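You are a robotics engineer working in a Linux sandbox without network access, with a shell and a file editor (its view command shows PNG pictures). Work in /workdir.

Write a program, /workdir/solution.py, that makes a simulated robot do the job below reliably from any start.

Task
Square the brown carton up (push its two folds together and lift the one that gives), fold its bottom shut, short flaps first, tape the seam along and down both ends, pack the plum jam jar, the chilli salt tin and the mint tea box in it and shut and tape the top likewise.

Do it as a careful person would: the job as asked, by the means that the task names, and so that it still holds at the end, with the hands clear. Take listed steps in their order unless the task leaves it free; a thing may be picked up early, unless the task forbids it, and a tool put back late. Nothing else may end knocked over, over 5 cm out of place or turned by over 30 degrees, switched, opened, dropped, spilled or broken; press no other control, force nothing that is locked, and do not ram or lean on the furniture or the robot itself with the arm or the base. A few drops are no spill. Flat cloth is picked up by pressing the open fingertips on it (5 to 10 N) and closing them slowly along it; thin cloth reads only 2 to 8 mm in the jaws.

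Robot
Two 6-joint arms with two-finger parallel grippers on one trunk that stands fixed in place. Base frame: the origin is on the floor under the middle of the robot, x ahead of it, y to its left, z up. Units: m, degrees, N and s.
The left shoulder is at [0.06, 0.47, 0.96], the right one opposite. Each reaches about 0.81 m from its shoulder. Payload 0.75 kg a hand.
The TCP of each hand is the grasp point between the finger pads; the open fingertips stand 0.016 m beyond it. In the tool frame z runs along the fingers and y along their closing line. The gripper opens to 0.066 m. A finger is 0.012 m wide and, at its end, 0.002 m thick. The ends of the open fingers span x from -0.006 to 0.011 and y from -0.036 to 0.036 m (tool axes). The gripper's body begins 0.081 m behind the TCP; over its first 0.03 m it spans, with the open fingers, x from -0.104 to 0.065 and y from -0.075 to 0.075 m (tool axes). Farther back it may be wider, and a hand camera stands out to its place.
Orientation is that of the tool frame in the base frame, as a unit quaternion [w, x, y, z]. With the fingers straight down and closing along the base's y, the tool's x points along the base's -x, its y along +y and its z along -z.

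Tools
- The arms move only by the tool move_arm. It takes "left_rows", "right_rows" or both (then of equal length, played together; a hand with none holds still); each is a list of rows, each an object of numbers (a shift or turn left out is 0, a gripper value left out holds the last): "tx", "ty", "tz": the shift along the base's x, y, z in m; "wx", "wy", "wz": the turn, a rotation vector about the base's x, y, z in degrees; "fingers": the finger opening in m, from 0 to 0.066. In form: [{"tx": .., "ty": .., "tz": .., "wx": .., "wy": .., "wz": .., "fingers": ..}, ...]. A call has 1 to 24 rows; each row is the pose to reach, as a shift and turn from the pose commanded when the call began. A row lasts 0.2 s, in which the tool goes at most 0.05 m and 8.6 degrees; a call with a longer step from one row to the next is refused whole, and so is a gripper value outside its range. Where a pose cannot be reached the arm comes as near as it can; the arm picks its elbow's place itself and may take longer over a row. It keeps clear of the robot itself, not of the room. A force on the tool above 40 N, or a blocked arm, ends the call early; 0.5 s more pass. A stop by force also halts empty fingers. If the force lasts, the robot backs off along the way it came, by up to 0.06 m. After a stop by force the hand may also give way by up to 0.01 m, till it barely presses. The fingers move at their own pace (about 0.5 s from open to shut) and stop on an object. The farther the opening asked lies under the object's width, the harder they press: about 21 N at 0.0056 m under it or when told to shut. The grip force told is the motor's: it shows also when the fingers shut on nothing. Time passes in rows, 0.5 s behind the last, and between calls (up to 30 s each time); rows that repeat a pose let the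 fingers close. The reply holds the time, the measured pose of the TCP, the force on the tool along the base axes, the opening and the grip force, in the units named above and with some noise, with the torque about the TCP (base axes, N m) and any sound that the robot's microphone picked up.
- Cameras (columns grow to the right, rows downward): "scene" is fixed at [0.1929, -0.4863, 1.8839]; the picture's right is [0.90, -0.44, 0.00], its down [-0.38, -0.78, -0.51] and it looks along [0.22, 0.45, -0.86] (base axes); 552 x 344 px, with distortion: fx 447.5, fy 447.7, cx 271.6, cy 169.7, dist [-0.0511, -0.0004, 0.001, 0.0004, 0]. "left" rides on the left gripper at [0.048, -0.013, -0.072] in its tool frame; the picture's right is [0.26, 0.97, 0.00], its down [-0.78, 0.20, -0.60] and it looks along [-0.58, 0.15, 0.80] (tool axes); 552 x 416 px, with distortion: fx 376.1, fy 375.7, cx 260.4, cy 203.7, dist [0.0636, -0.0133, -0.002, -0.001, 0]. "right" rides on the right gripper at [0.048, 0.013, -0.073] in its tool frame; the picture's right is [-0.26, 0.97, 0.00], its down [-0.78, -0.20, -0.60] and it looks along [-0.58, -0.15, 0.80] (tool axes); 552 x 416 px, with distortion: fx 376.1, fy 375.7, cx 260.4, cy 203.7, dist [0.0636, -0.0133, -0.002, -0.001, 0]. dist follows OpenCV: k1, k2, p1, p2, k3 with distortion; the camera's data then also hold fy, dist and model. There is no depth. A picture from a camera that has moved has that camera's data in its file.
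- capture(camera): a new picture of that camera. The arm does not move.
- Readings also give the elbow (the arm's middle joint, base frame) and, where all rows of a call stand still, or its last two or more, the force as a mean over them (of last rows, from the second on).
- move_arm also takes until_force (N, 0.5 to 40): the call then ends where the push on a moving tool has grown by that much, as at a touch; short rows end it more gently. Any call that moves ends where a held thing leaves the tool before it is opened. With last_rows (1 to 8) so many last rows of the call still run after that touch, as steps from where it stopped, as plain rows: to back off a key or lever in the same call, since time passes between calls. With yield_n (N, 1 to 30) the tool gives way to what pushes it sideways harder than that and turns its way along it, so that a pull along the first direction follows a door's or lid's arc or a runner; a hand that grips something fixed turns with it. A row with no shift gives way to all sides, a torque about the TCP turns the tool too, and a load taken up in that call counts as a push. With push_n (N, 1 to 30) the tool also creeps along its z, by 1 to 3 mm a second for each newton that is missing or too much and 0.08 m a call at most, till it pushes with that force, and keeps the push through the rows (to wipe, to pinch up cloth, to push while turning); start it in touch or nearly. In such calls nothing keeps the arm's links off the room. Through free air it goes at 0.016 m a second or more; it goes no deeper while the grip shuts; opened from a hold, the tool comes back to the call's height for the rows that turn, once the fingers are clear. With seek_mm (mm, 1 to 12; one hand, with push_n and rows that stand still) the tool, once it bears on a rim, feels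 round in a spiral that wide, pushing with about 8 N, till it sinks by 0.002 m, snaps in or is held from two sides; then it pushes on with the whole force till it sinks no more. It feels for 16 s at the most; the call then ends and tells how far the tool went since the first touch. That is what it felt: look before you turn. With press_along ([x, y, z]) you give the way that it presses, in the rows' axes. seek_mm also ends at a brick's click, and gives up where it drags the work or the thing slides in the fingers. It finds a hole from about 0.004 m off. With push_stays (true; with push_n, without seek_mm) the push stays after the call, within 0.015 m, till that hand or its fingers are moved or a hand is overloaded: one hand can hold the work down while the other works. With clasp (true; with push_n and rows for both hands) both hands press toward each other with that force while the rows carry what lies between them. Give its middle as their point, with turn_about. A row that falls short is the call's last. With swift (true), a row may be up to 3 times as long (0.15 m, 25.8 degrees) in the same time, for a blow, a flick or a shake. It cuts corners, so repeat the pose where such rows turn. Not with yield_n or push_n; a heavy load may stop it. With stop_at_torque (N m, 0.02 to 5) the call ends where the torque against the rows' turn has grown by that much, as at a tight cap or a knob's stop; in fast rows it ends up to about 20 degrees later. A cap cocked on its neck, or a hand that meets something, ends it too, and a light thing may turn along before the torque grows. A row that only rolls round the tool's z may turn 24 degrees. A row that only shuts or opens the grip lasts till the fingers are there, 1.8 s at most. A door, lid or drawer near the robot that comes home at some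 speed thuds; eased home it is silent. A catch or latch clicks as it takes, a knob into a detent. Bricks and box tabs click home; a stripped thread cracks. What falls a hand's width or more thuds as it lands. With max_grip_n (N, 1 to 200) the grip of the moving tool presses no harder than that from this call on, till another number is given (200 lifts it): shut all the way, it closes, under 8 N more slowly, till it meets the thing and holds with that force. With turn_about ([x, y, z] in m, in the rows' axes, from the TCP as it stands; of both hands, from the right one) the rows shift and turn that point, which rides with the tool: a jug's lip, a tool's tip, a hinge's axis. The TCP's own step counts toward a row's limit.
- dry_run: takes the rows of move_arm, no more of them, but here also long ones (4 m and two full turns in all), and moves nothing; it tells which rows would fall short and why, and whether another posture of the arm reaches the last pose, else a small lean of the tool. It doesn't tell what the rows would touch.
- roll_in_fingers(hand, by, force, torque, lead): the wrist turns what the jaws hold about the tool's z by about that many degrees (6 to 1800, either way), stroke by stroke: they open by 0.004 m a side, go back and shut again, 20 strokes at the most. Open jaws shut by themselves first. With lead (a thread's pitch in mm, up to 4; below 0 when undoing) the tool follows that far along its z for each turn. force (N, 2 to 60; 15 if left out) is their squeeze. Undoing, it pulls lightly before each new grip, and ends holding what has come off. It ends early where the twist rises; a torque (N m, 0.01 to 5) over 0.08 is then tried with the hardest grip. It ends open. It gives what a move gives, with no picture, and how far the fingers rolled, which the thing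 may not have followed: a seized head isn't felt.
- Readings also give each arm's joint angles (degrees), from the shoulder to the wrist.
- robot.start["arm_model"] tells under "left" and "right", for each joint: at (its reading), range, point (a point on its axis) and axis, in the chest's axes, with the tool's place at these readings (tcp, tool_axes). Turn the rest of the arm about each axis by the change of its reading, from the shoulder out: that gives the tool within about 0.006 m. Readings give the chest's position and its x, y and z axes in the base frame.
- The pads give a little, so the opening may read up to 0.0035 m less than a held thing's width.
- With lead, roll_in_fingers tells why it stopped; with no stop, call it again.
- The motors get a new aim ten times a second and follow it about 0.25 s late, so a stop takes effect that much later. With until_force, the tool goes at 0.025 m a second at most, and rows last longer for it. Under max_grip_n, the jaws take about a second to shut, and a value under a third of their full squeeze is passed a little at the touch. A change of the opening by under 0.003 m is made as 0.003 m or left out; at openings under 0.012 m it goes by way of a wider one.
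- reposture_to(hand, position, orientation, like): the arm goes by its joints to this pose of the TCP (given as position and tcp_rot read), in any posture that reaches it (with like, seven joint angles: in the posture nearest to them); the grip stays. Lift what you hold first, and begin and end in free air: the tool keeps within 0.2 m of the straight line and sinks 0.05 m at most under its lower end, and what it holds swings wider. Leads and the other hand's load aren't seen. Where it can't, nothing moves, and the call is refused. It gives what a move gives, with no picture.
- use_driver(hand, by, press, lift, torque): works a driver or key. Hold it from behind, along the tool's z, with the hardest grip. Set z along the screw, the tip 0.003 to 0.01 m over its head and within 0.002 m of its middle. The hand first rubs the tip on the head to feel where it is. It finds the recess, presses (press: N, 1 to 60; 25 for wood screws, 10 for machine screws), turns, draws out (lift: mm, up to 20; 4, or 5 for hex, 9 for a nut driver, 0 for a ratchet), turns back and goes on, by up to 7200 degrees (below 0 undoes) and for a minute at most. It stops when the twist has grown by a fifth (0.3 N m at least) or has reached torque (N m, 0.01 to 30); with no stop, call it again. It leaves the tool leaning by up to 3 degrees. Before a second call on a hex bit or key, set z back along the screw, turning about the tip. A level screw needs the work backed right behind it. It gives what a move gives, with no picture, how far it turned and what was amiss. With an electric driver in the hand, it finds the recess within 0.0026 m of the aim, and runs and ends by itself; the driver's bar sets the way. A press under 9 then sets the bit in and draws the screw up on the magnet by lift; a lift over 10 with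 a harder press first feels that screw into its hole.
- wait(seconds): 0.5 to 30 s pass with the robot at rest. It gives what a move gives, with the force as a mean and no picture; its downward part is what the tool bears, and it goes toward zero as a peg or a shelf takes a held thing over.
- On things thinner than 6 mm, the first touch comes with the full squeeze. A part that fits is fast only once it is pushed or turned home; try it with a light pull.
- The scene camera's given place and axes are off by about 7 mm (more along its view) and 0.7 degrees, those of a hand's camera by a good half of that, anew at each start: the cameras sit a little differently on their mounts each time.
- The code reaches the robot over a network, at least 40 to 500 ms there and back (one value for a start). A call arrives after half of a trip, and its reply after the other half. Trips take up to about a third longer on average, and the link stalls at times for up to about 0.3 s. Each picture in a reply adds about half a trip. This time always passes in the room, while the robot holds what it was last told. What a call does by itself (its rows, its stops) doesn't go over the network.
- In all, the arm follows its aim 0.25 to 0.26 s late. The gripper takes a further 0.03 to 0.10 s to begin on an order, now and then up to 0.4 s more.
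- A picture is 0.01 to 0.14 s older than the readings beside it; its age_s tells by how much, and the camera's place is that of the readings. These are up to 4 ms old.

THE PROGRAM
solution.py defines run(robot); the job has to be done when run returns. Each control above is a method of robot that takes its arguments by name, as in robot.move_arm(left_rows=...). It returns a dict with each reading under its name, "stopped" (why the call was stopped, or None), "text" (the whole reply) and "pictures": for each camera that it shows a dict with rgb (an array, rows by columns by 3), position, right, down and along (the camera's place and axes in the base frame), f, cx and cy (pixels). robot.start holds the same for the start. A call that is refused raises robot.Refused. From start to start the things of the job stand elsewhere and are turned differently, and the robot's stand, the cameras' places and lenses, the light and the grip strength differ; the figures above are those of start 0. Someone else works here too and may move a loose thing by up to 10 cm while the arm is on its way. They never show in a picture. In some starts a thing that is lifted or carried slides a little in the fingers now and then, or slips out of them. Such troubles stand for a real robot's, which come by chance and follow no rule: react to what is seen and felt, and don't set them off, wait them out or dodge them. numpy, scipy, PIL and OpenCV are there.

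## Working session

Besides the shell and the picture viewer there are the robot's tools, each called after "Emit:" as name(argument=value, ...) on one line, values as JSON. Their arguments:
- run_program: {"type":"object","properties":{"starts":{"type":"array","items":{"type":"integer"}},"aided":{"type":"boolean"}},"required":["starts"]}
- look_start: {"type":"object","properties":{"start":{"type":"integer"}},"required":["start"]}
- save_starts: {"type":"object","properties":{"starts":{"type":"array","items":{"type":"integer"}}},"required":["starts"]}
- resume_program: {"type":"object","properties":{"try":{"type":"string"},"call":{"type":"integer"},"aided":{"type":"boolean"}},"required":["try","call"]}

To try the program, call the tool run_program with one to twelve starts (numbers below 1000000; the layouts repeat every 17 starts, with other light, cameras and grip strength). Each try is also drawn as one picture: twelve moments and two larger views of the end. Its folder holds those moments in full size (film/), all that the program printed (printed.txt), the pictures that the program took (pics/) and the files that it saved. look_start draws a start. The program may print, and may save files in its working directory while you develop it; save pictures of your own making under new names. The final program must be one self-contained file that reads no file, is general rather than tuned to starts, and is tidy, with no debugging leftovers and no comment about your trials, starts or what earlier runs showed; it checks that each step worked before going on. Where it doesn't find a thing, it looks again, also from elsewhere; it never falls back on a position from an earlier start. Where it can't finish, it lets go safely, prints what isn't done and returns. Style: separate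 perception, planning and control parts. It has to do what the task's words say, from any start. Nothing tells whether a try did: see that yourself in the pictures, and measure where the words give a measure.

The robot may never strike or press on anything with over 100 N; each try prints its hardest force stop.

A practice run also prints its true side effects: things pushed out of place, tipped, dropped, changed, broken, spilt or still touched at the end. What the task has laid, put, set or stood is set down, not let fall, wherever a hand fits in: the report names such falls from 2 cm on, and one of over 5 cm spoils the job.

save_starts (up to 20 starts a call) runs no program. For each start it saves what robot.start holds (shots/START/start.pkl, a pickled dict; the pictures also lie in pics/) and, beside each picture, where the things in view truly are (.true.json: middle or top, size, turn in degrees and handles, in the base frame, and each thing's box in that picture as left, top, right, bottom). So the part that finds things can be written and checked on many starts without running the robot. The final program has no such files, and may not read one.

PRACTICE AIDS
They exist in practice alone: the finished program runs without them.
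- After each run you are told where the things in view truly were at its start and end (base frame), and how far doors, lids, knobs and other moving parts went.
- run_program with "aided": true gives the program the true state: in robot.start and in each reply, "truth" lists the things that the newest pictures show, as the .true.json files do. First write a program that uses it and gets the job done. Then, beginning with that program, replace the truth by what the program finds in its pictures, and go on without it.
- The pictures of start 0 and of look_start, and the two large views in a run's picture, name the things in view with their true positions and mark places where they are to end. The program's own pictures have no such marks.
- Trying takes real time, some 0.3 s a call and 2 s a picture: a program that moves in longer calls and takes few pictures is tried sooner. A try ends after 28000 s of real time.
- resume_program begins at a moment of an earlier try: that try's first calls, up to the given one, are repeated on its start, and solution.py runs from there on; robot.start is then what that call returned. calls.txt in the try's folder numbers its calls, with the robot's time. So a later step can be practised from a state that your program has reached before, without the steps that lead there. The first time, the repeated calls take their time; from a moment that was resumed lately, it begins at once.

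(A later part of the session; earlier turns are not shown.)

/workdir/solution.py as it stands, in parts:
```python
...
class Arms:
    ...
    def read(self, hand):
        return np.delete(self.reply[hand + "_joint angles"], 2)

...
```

View /workdir/tmp/m.png

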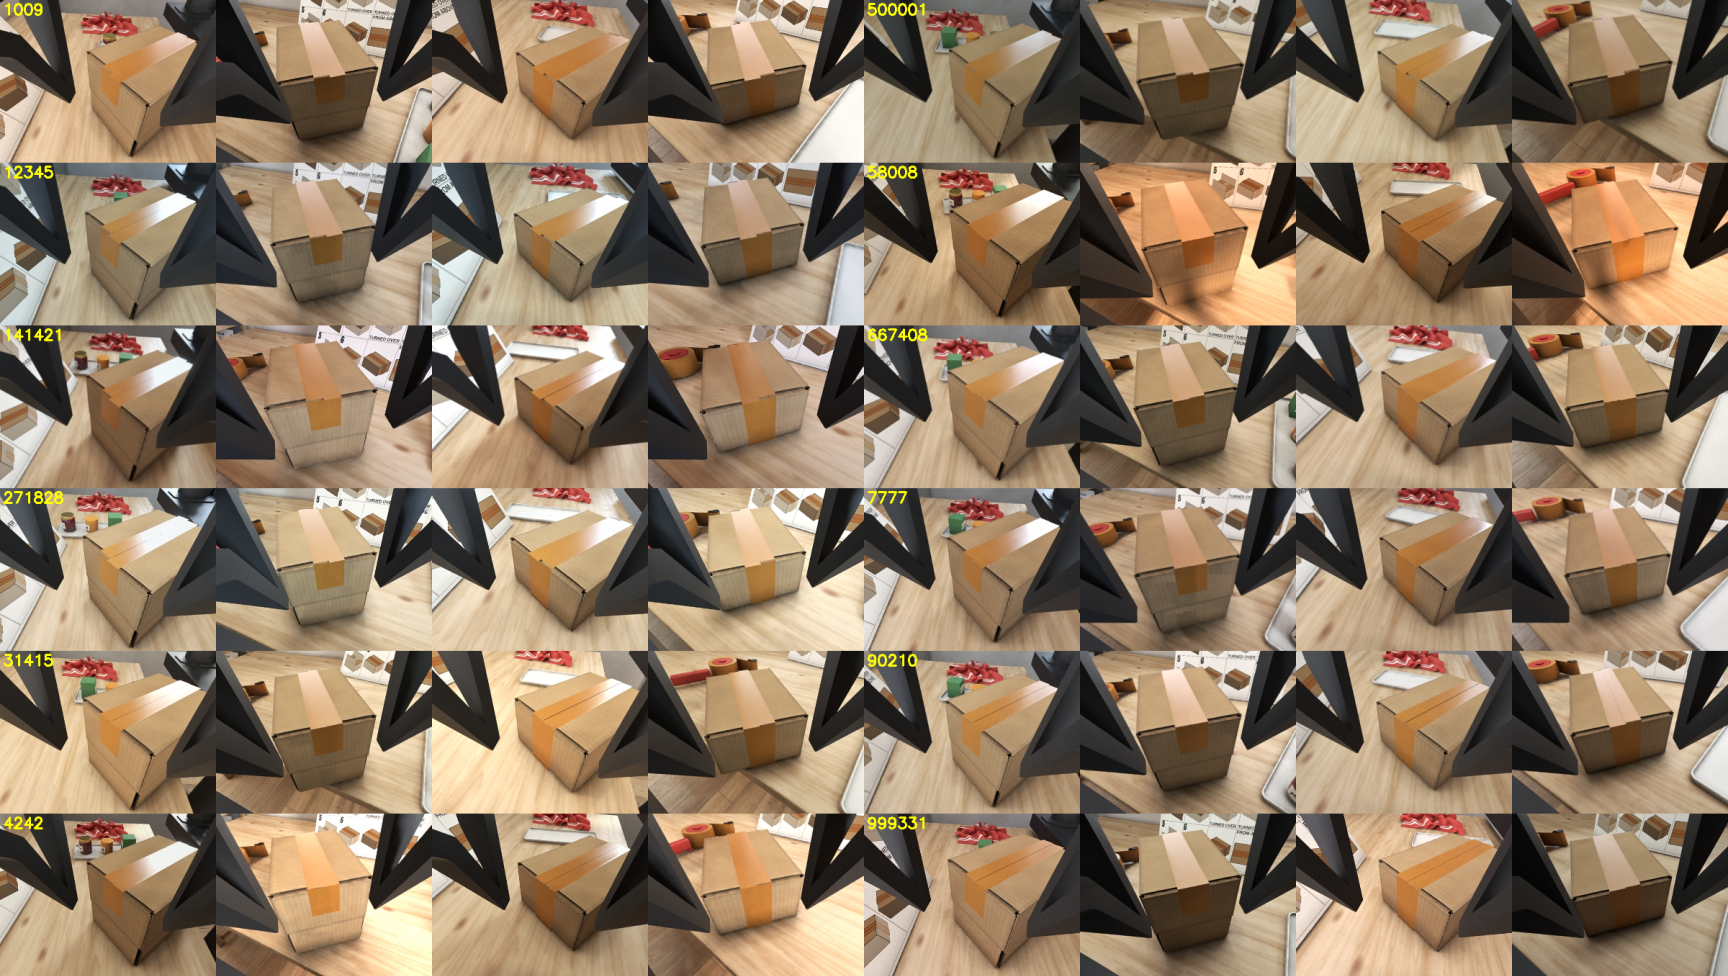

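View /workdir/tmp/finals.png

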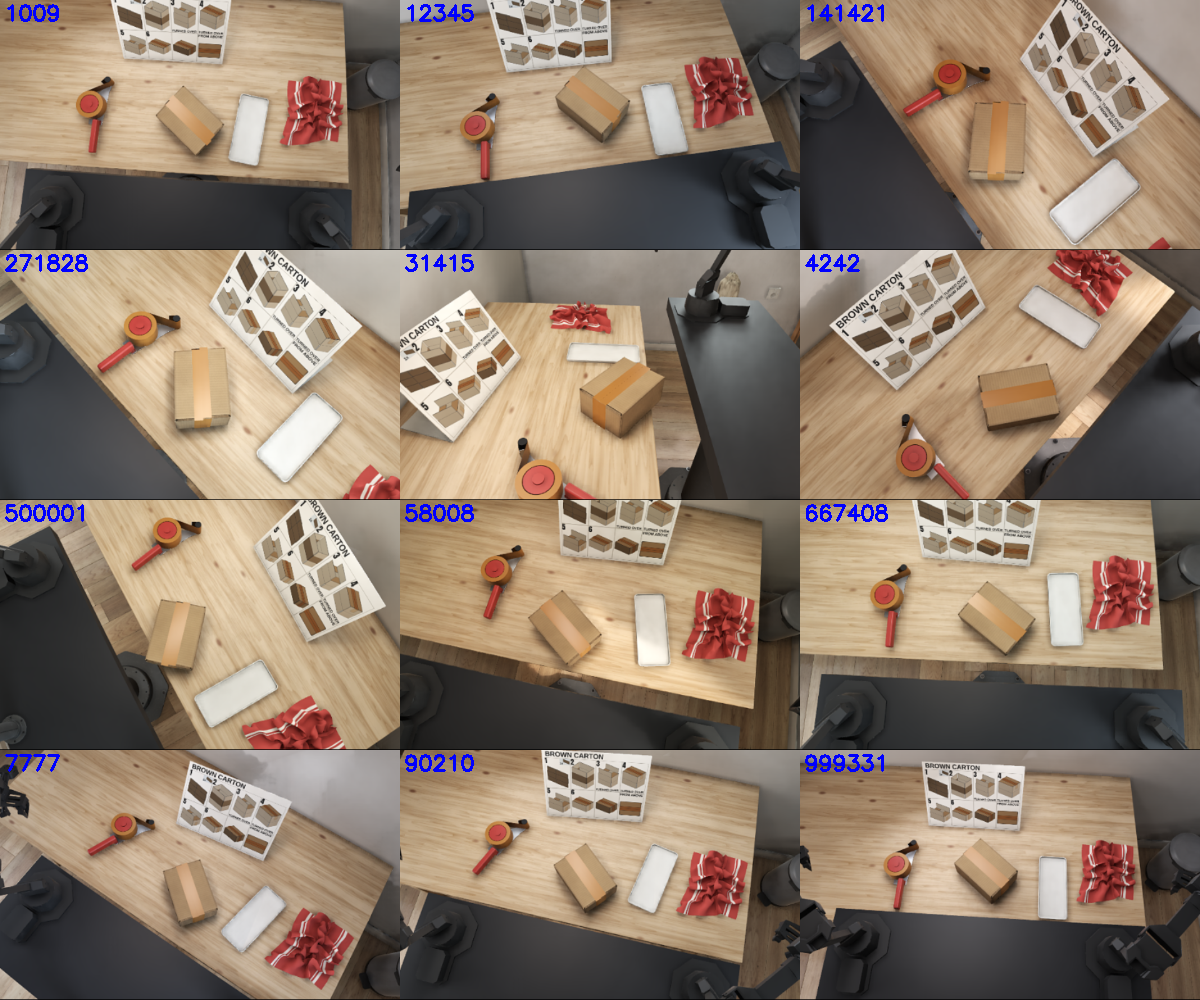

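View /workdir/runs/100_start12345/film.png

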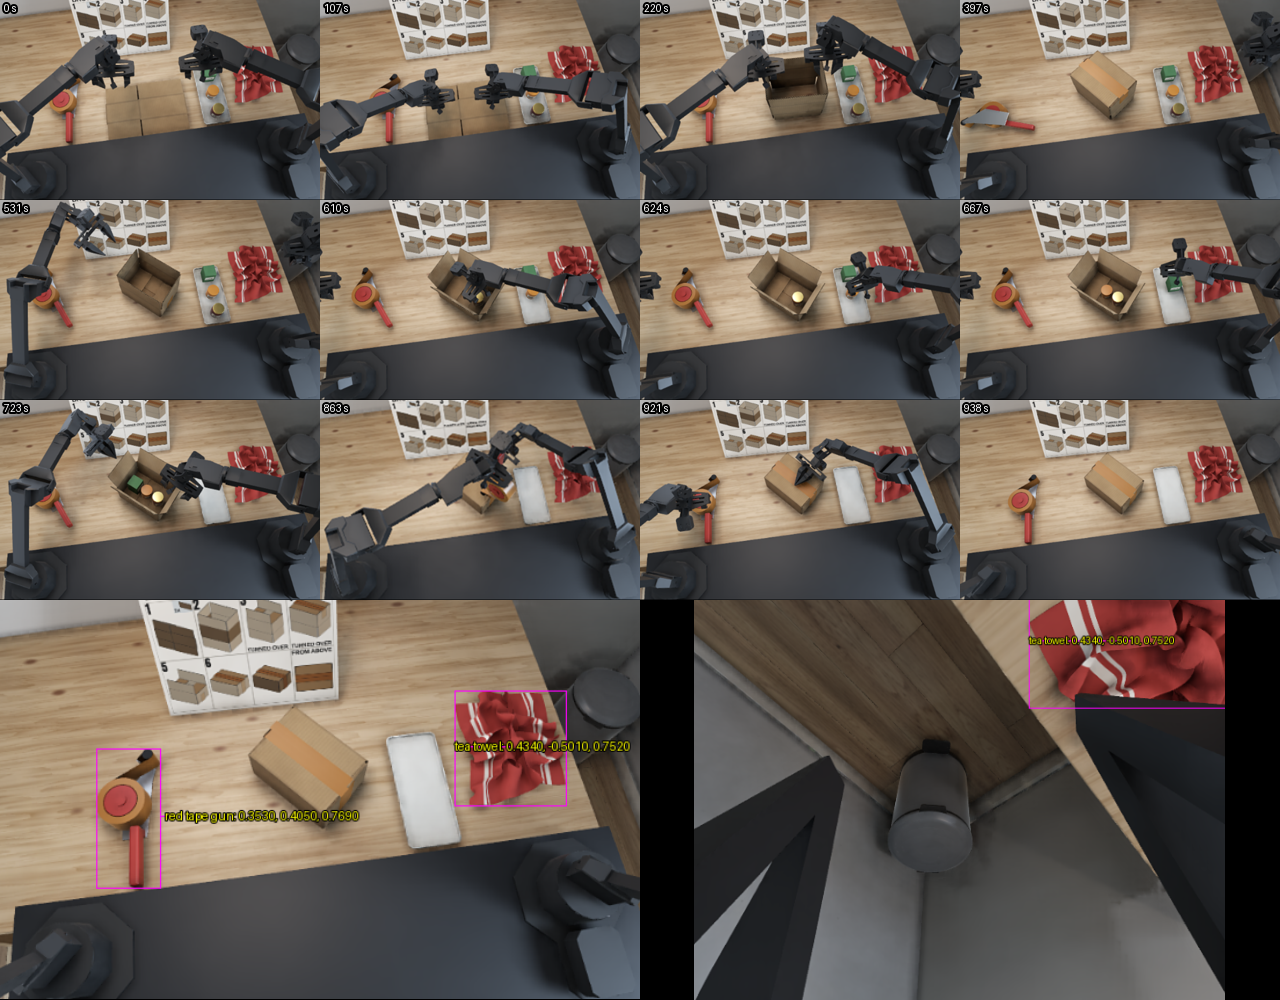

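```bash
cd /workdir; ls runs/100_start12345/pics/*.png | xargs -n1 basename | sort -n | awk -F_ '$1>415' | tr '\n' ' '; echo; sed -n 1,22p solution.py; grep -nE "#" solution.py | grep -iE "trial|start [0-9]|run |tried|debug|TODO|earlier|seen in" ; grep -nE "print\(" solution.py; python -m pyflakes solution.py 2>&1 | head; python - <<'EOF'
import ast,re
s=open('/workdir/solution.py').read(); t=ast.parse(s)
names=[n.name for n in ast.walk(t) if isinstance(n,(ast.FunctionDef,ast.ClassDef))]
for n in t.body:
    if isinstance(n,ast.Assign):
        names+=[x.id for g in n.targets for x in ast.walk(g) if isinstance(x,ast.Name)]
print('unused:',[n for n in set(names) if len(re.findall(r'\b'+n+r'\b',s))<2])
EOF
```

```text
416_scene.png 417_right.png 420_scene.png 421_right.png 424_scene.png 425_right.png 435_scene.png 436_right.png 443_scene.png 444_right.png 446_scene.png 447_left.png 448_right.png 451_scene.png 452_left.png 453_right.png 487_scene.png 488_left.png 489_right.png 506_scene.png 507_left.png 509_scene.png 510_left.png 524_right.png 538_right.png 570_scene.png 571_left.png 575_scene.png 576_left.png 577_right.png 578_scene.png 579_left.png 580_right.png 
"""Square a flat carton up, tape its bottom, pack three things in it and tape its top.

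Parts: geometry, models of the things, perception, planning, control, and the job itself.
Units are metres, degrees and newtons; places are in the robot's base frame.
"""
from collections import namedtuple
from contextlib import suppress
from dataclasses import dataclass, replace
from functools import cache
from itertools import permutations, product

import cv2
import numpy as np
from scipy.spatial import cKDTree
from scipy.spatial.transform import Rotation

# ======================================================================================
# Geometry
# ======================================================================================

X, Y, Z = np.eye(3)
LEFT, RIGHT = "left", "right"
2539:            print(f"Trouble in {name}: {trouble}.")
2560:    print("Not done: " + "; ".join(name for name, _ in steps) + "." if steps else "The job is done.")
python3.13: No module named pyflakes
unused: []
```

```bash
cd /workdir; python - <<'EOF'
import cv2,numpy as np
d='runs/100_start12345/pics/'
def r(n):
    a=cv2.imread(d+n+'.png')
    return cv2.resize(a if 'scene' in n else a[::-1,::-1],(400,280))
cv2.imwrite('tmp/m.png',np.vstack([np.hstack([r(n) for n in row]) for row in (('451_scene','452_left','453_right'),('487_scene','488_left','489_right'))]))
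EOF
```

```text
(no output)
```

View /workdir/tmp/m.png

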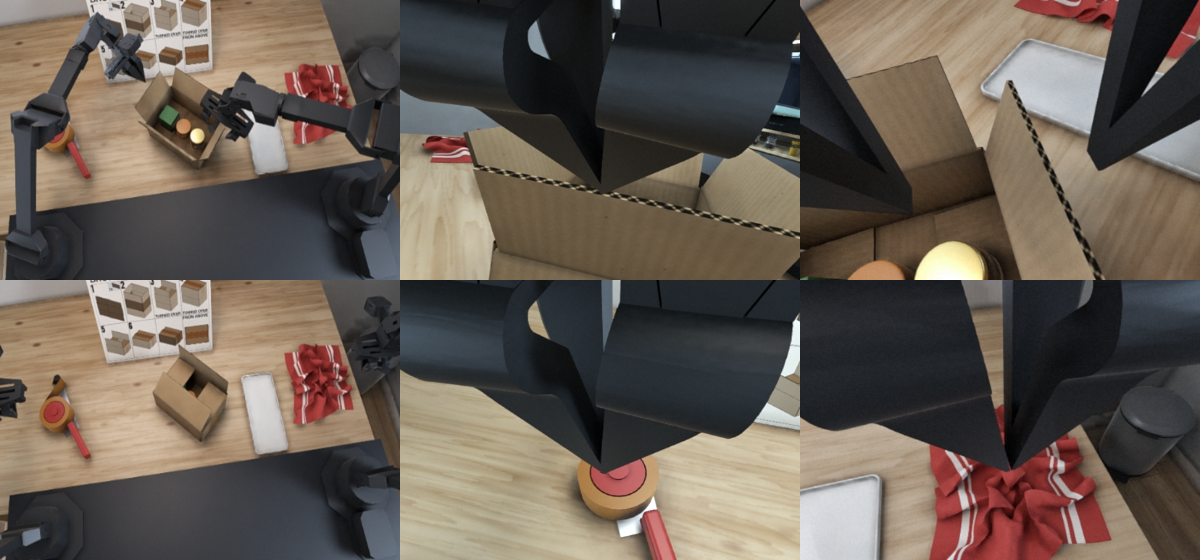

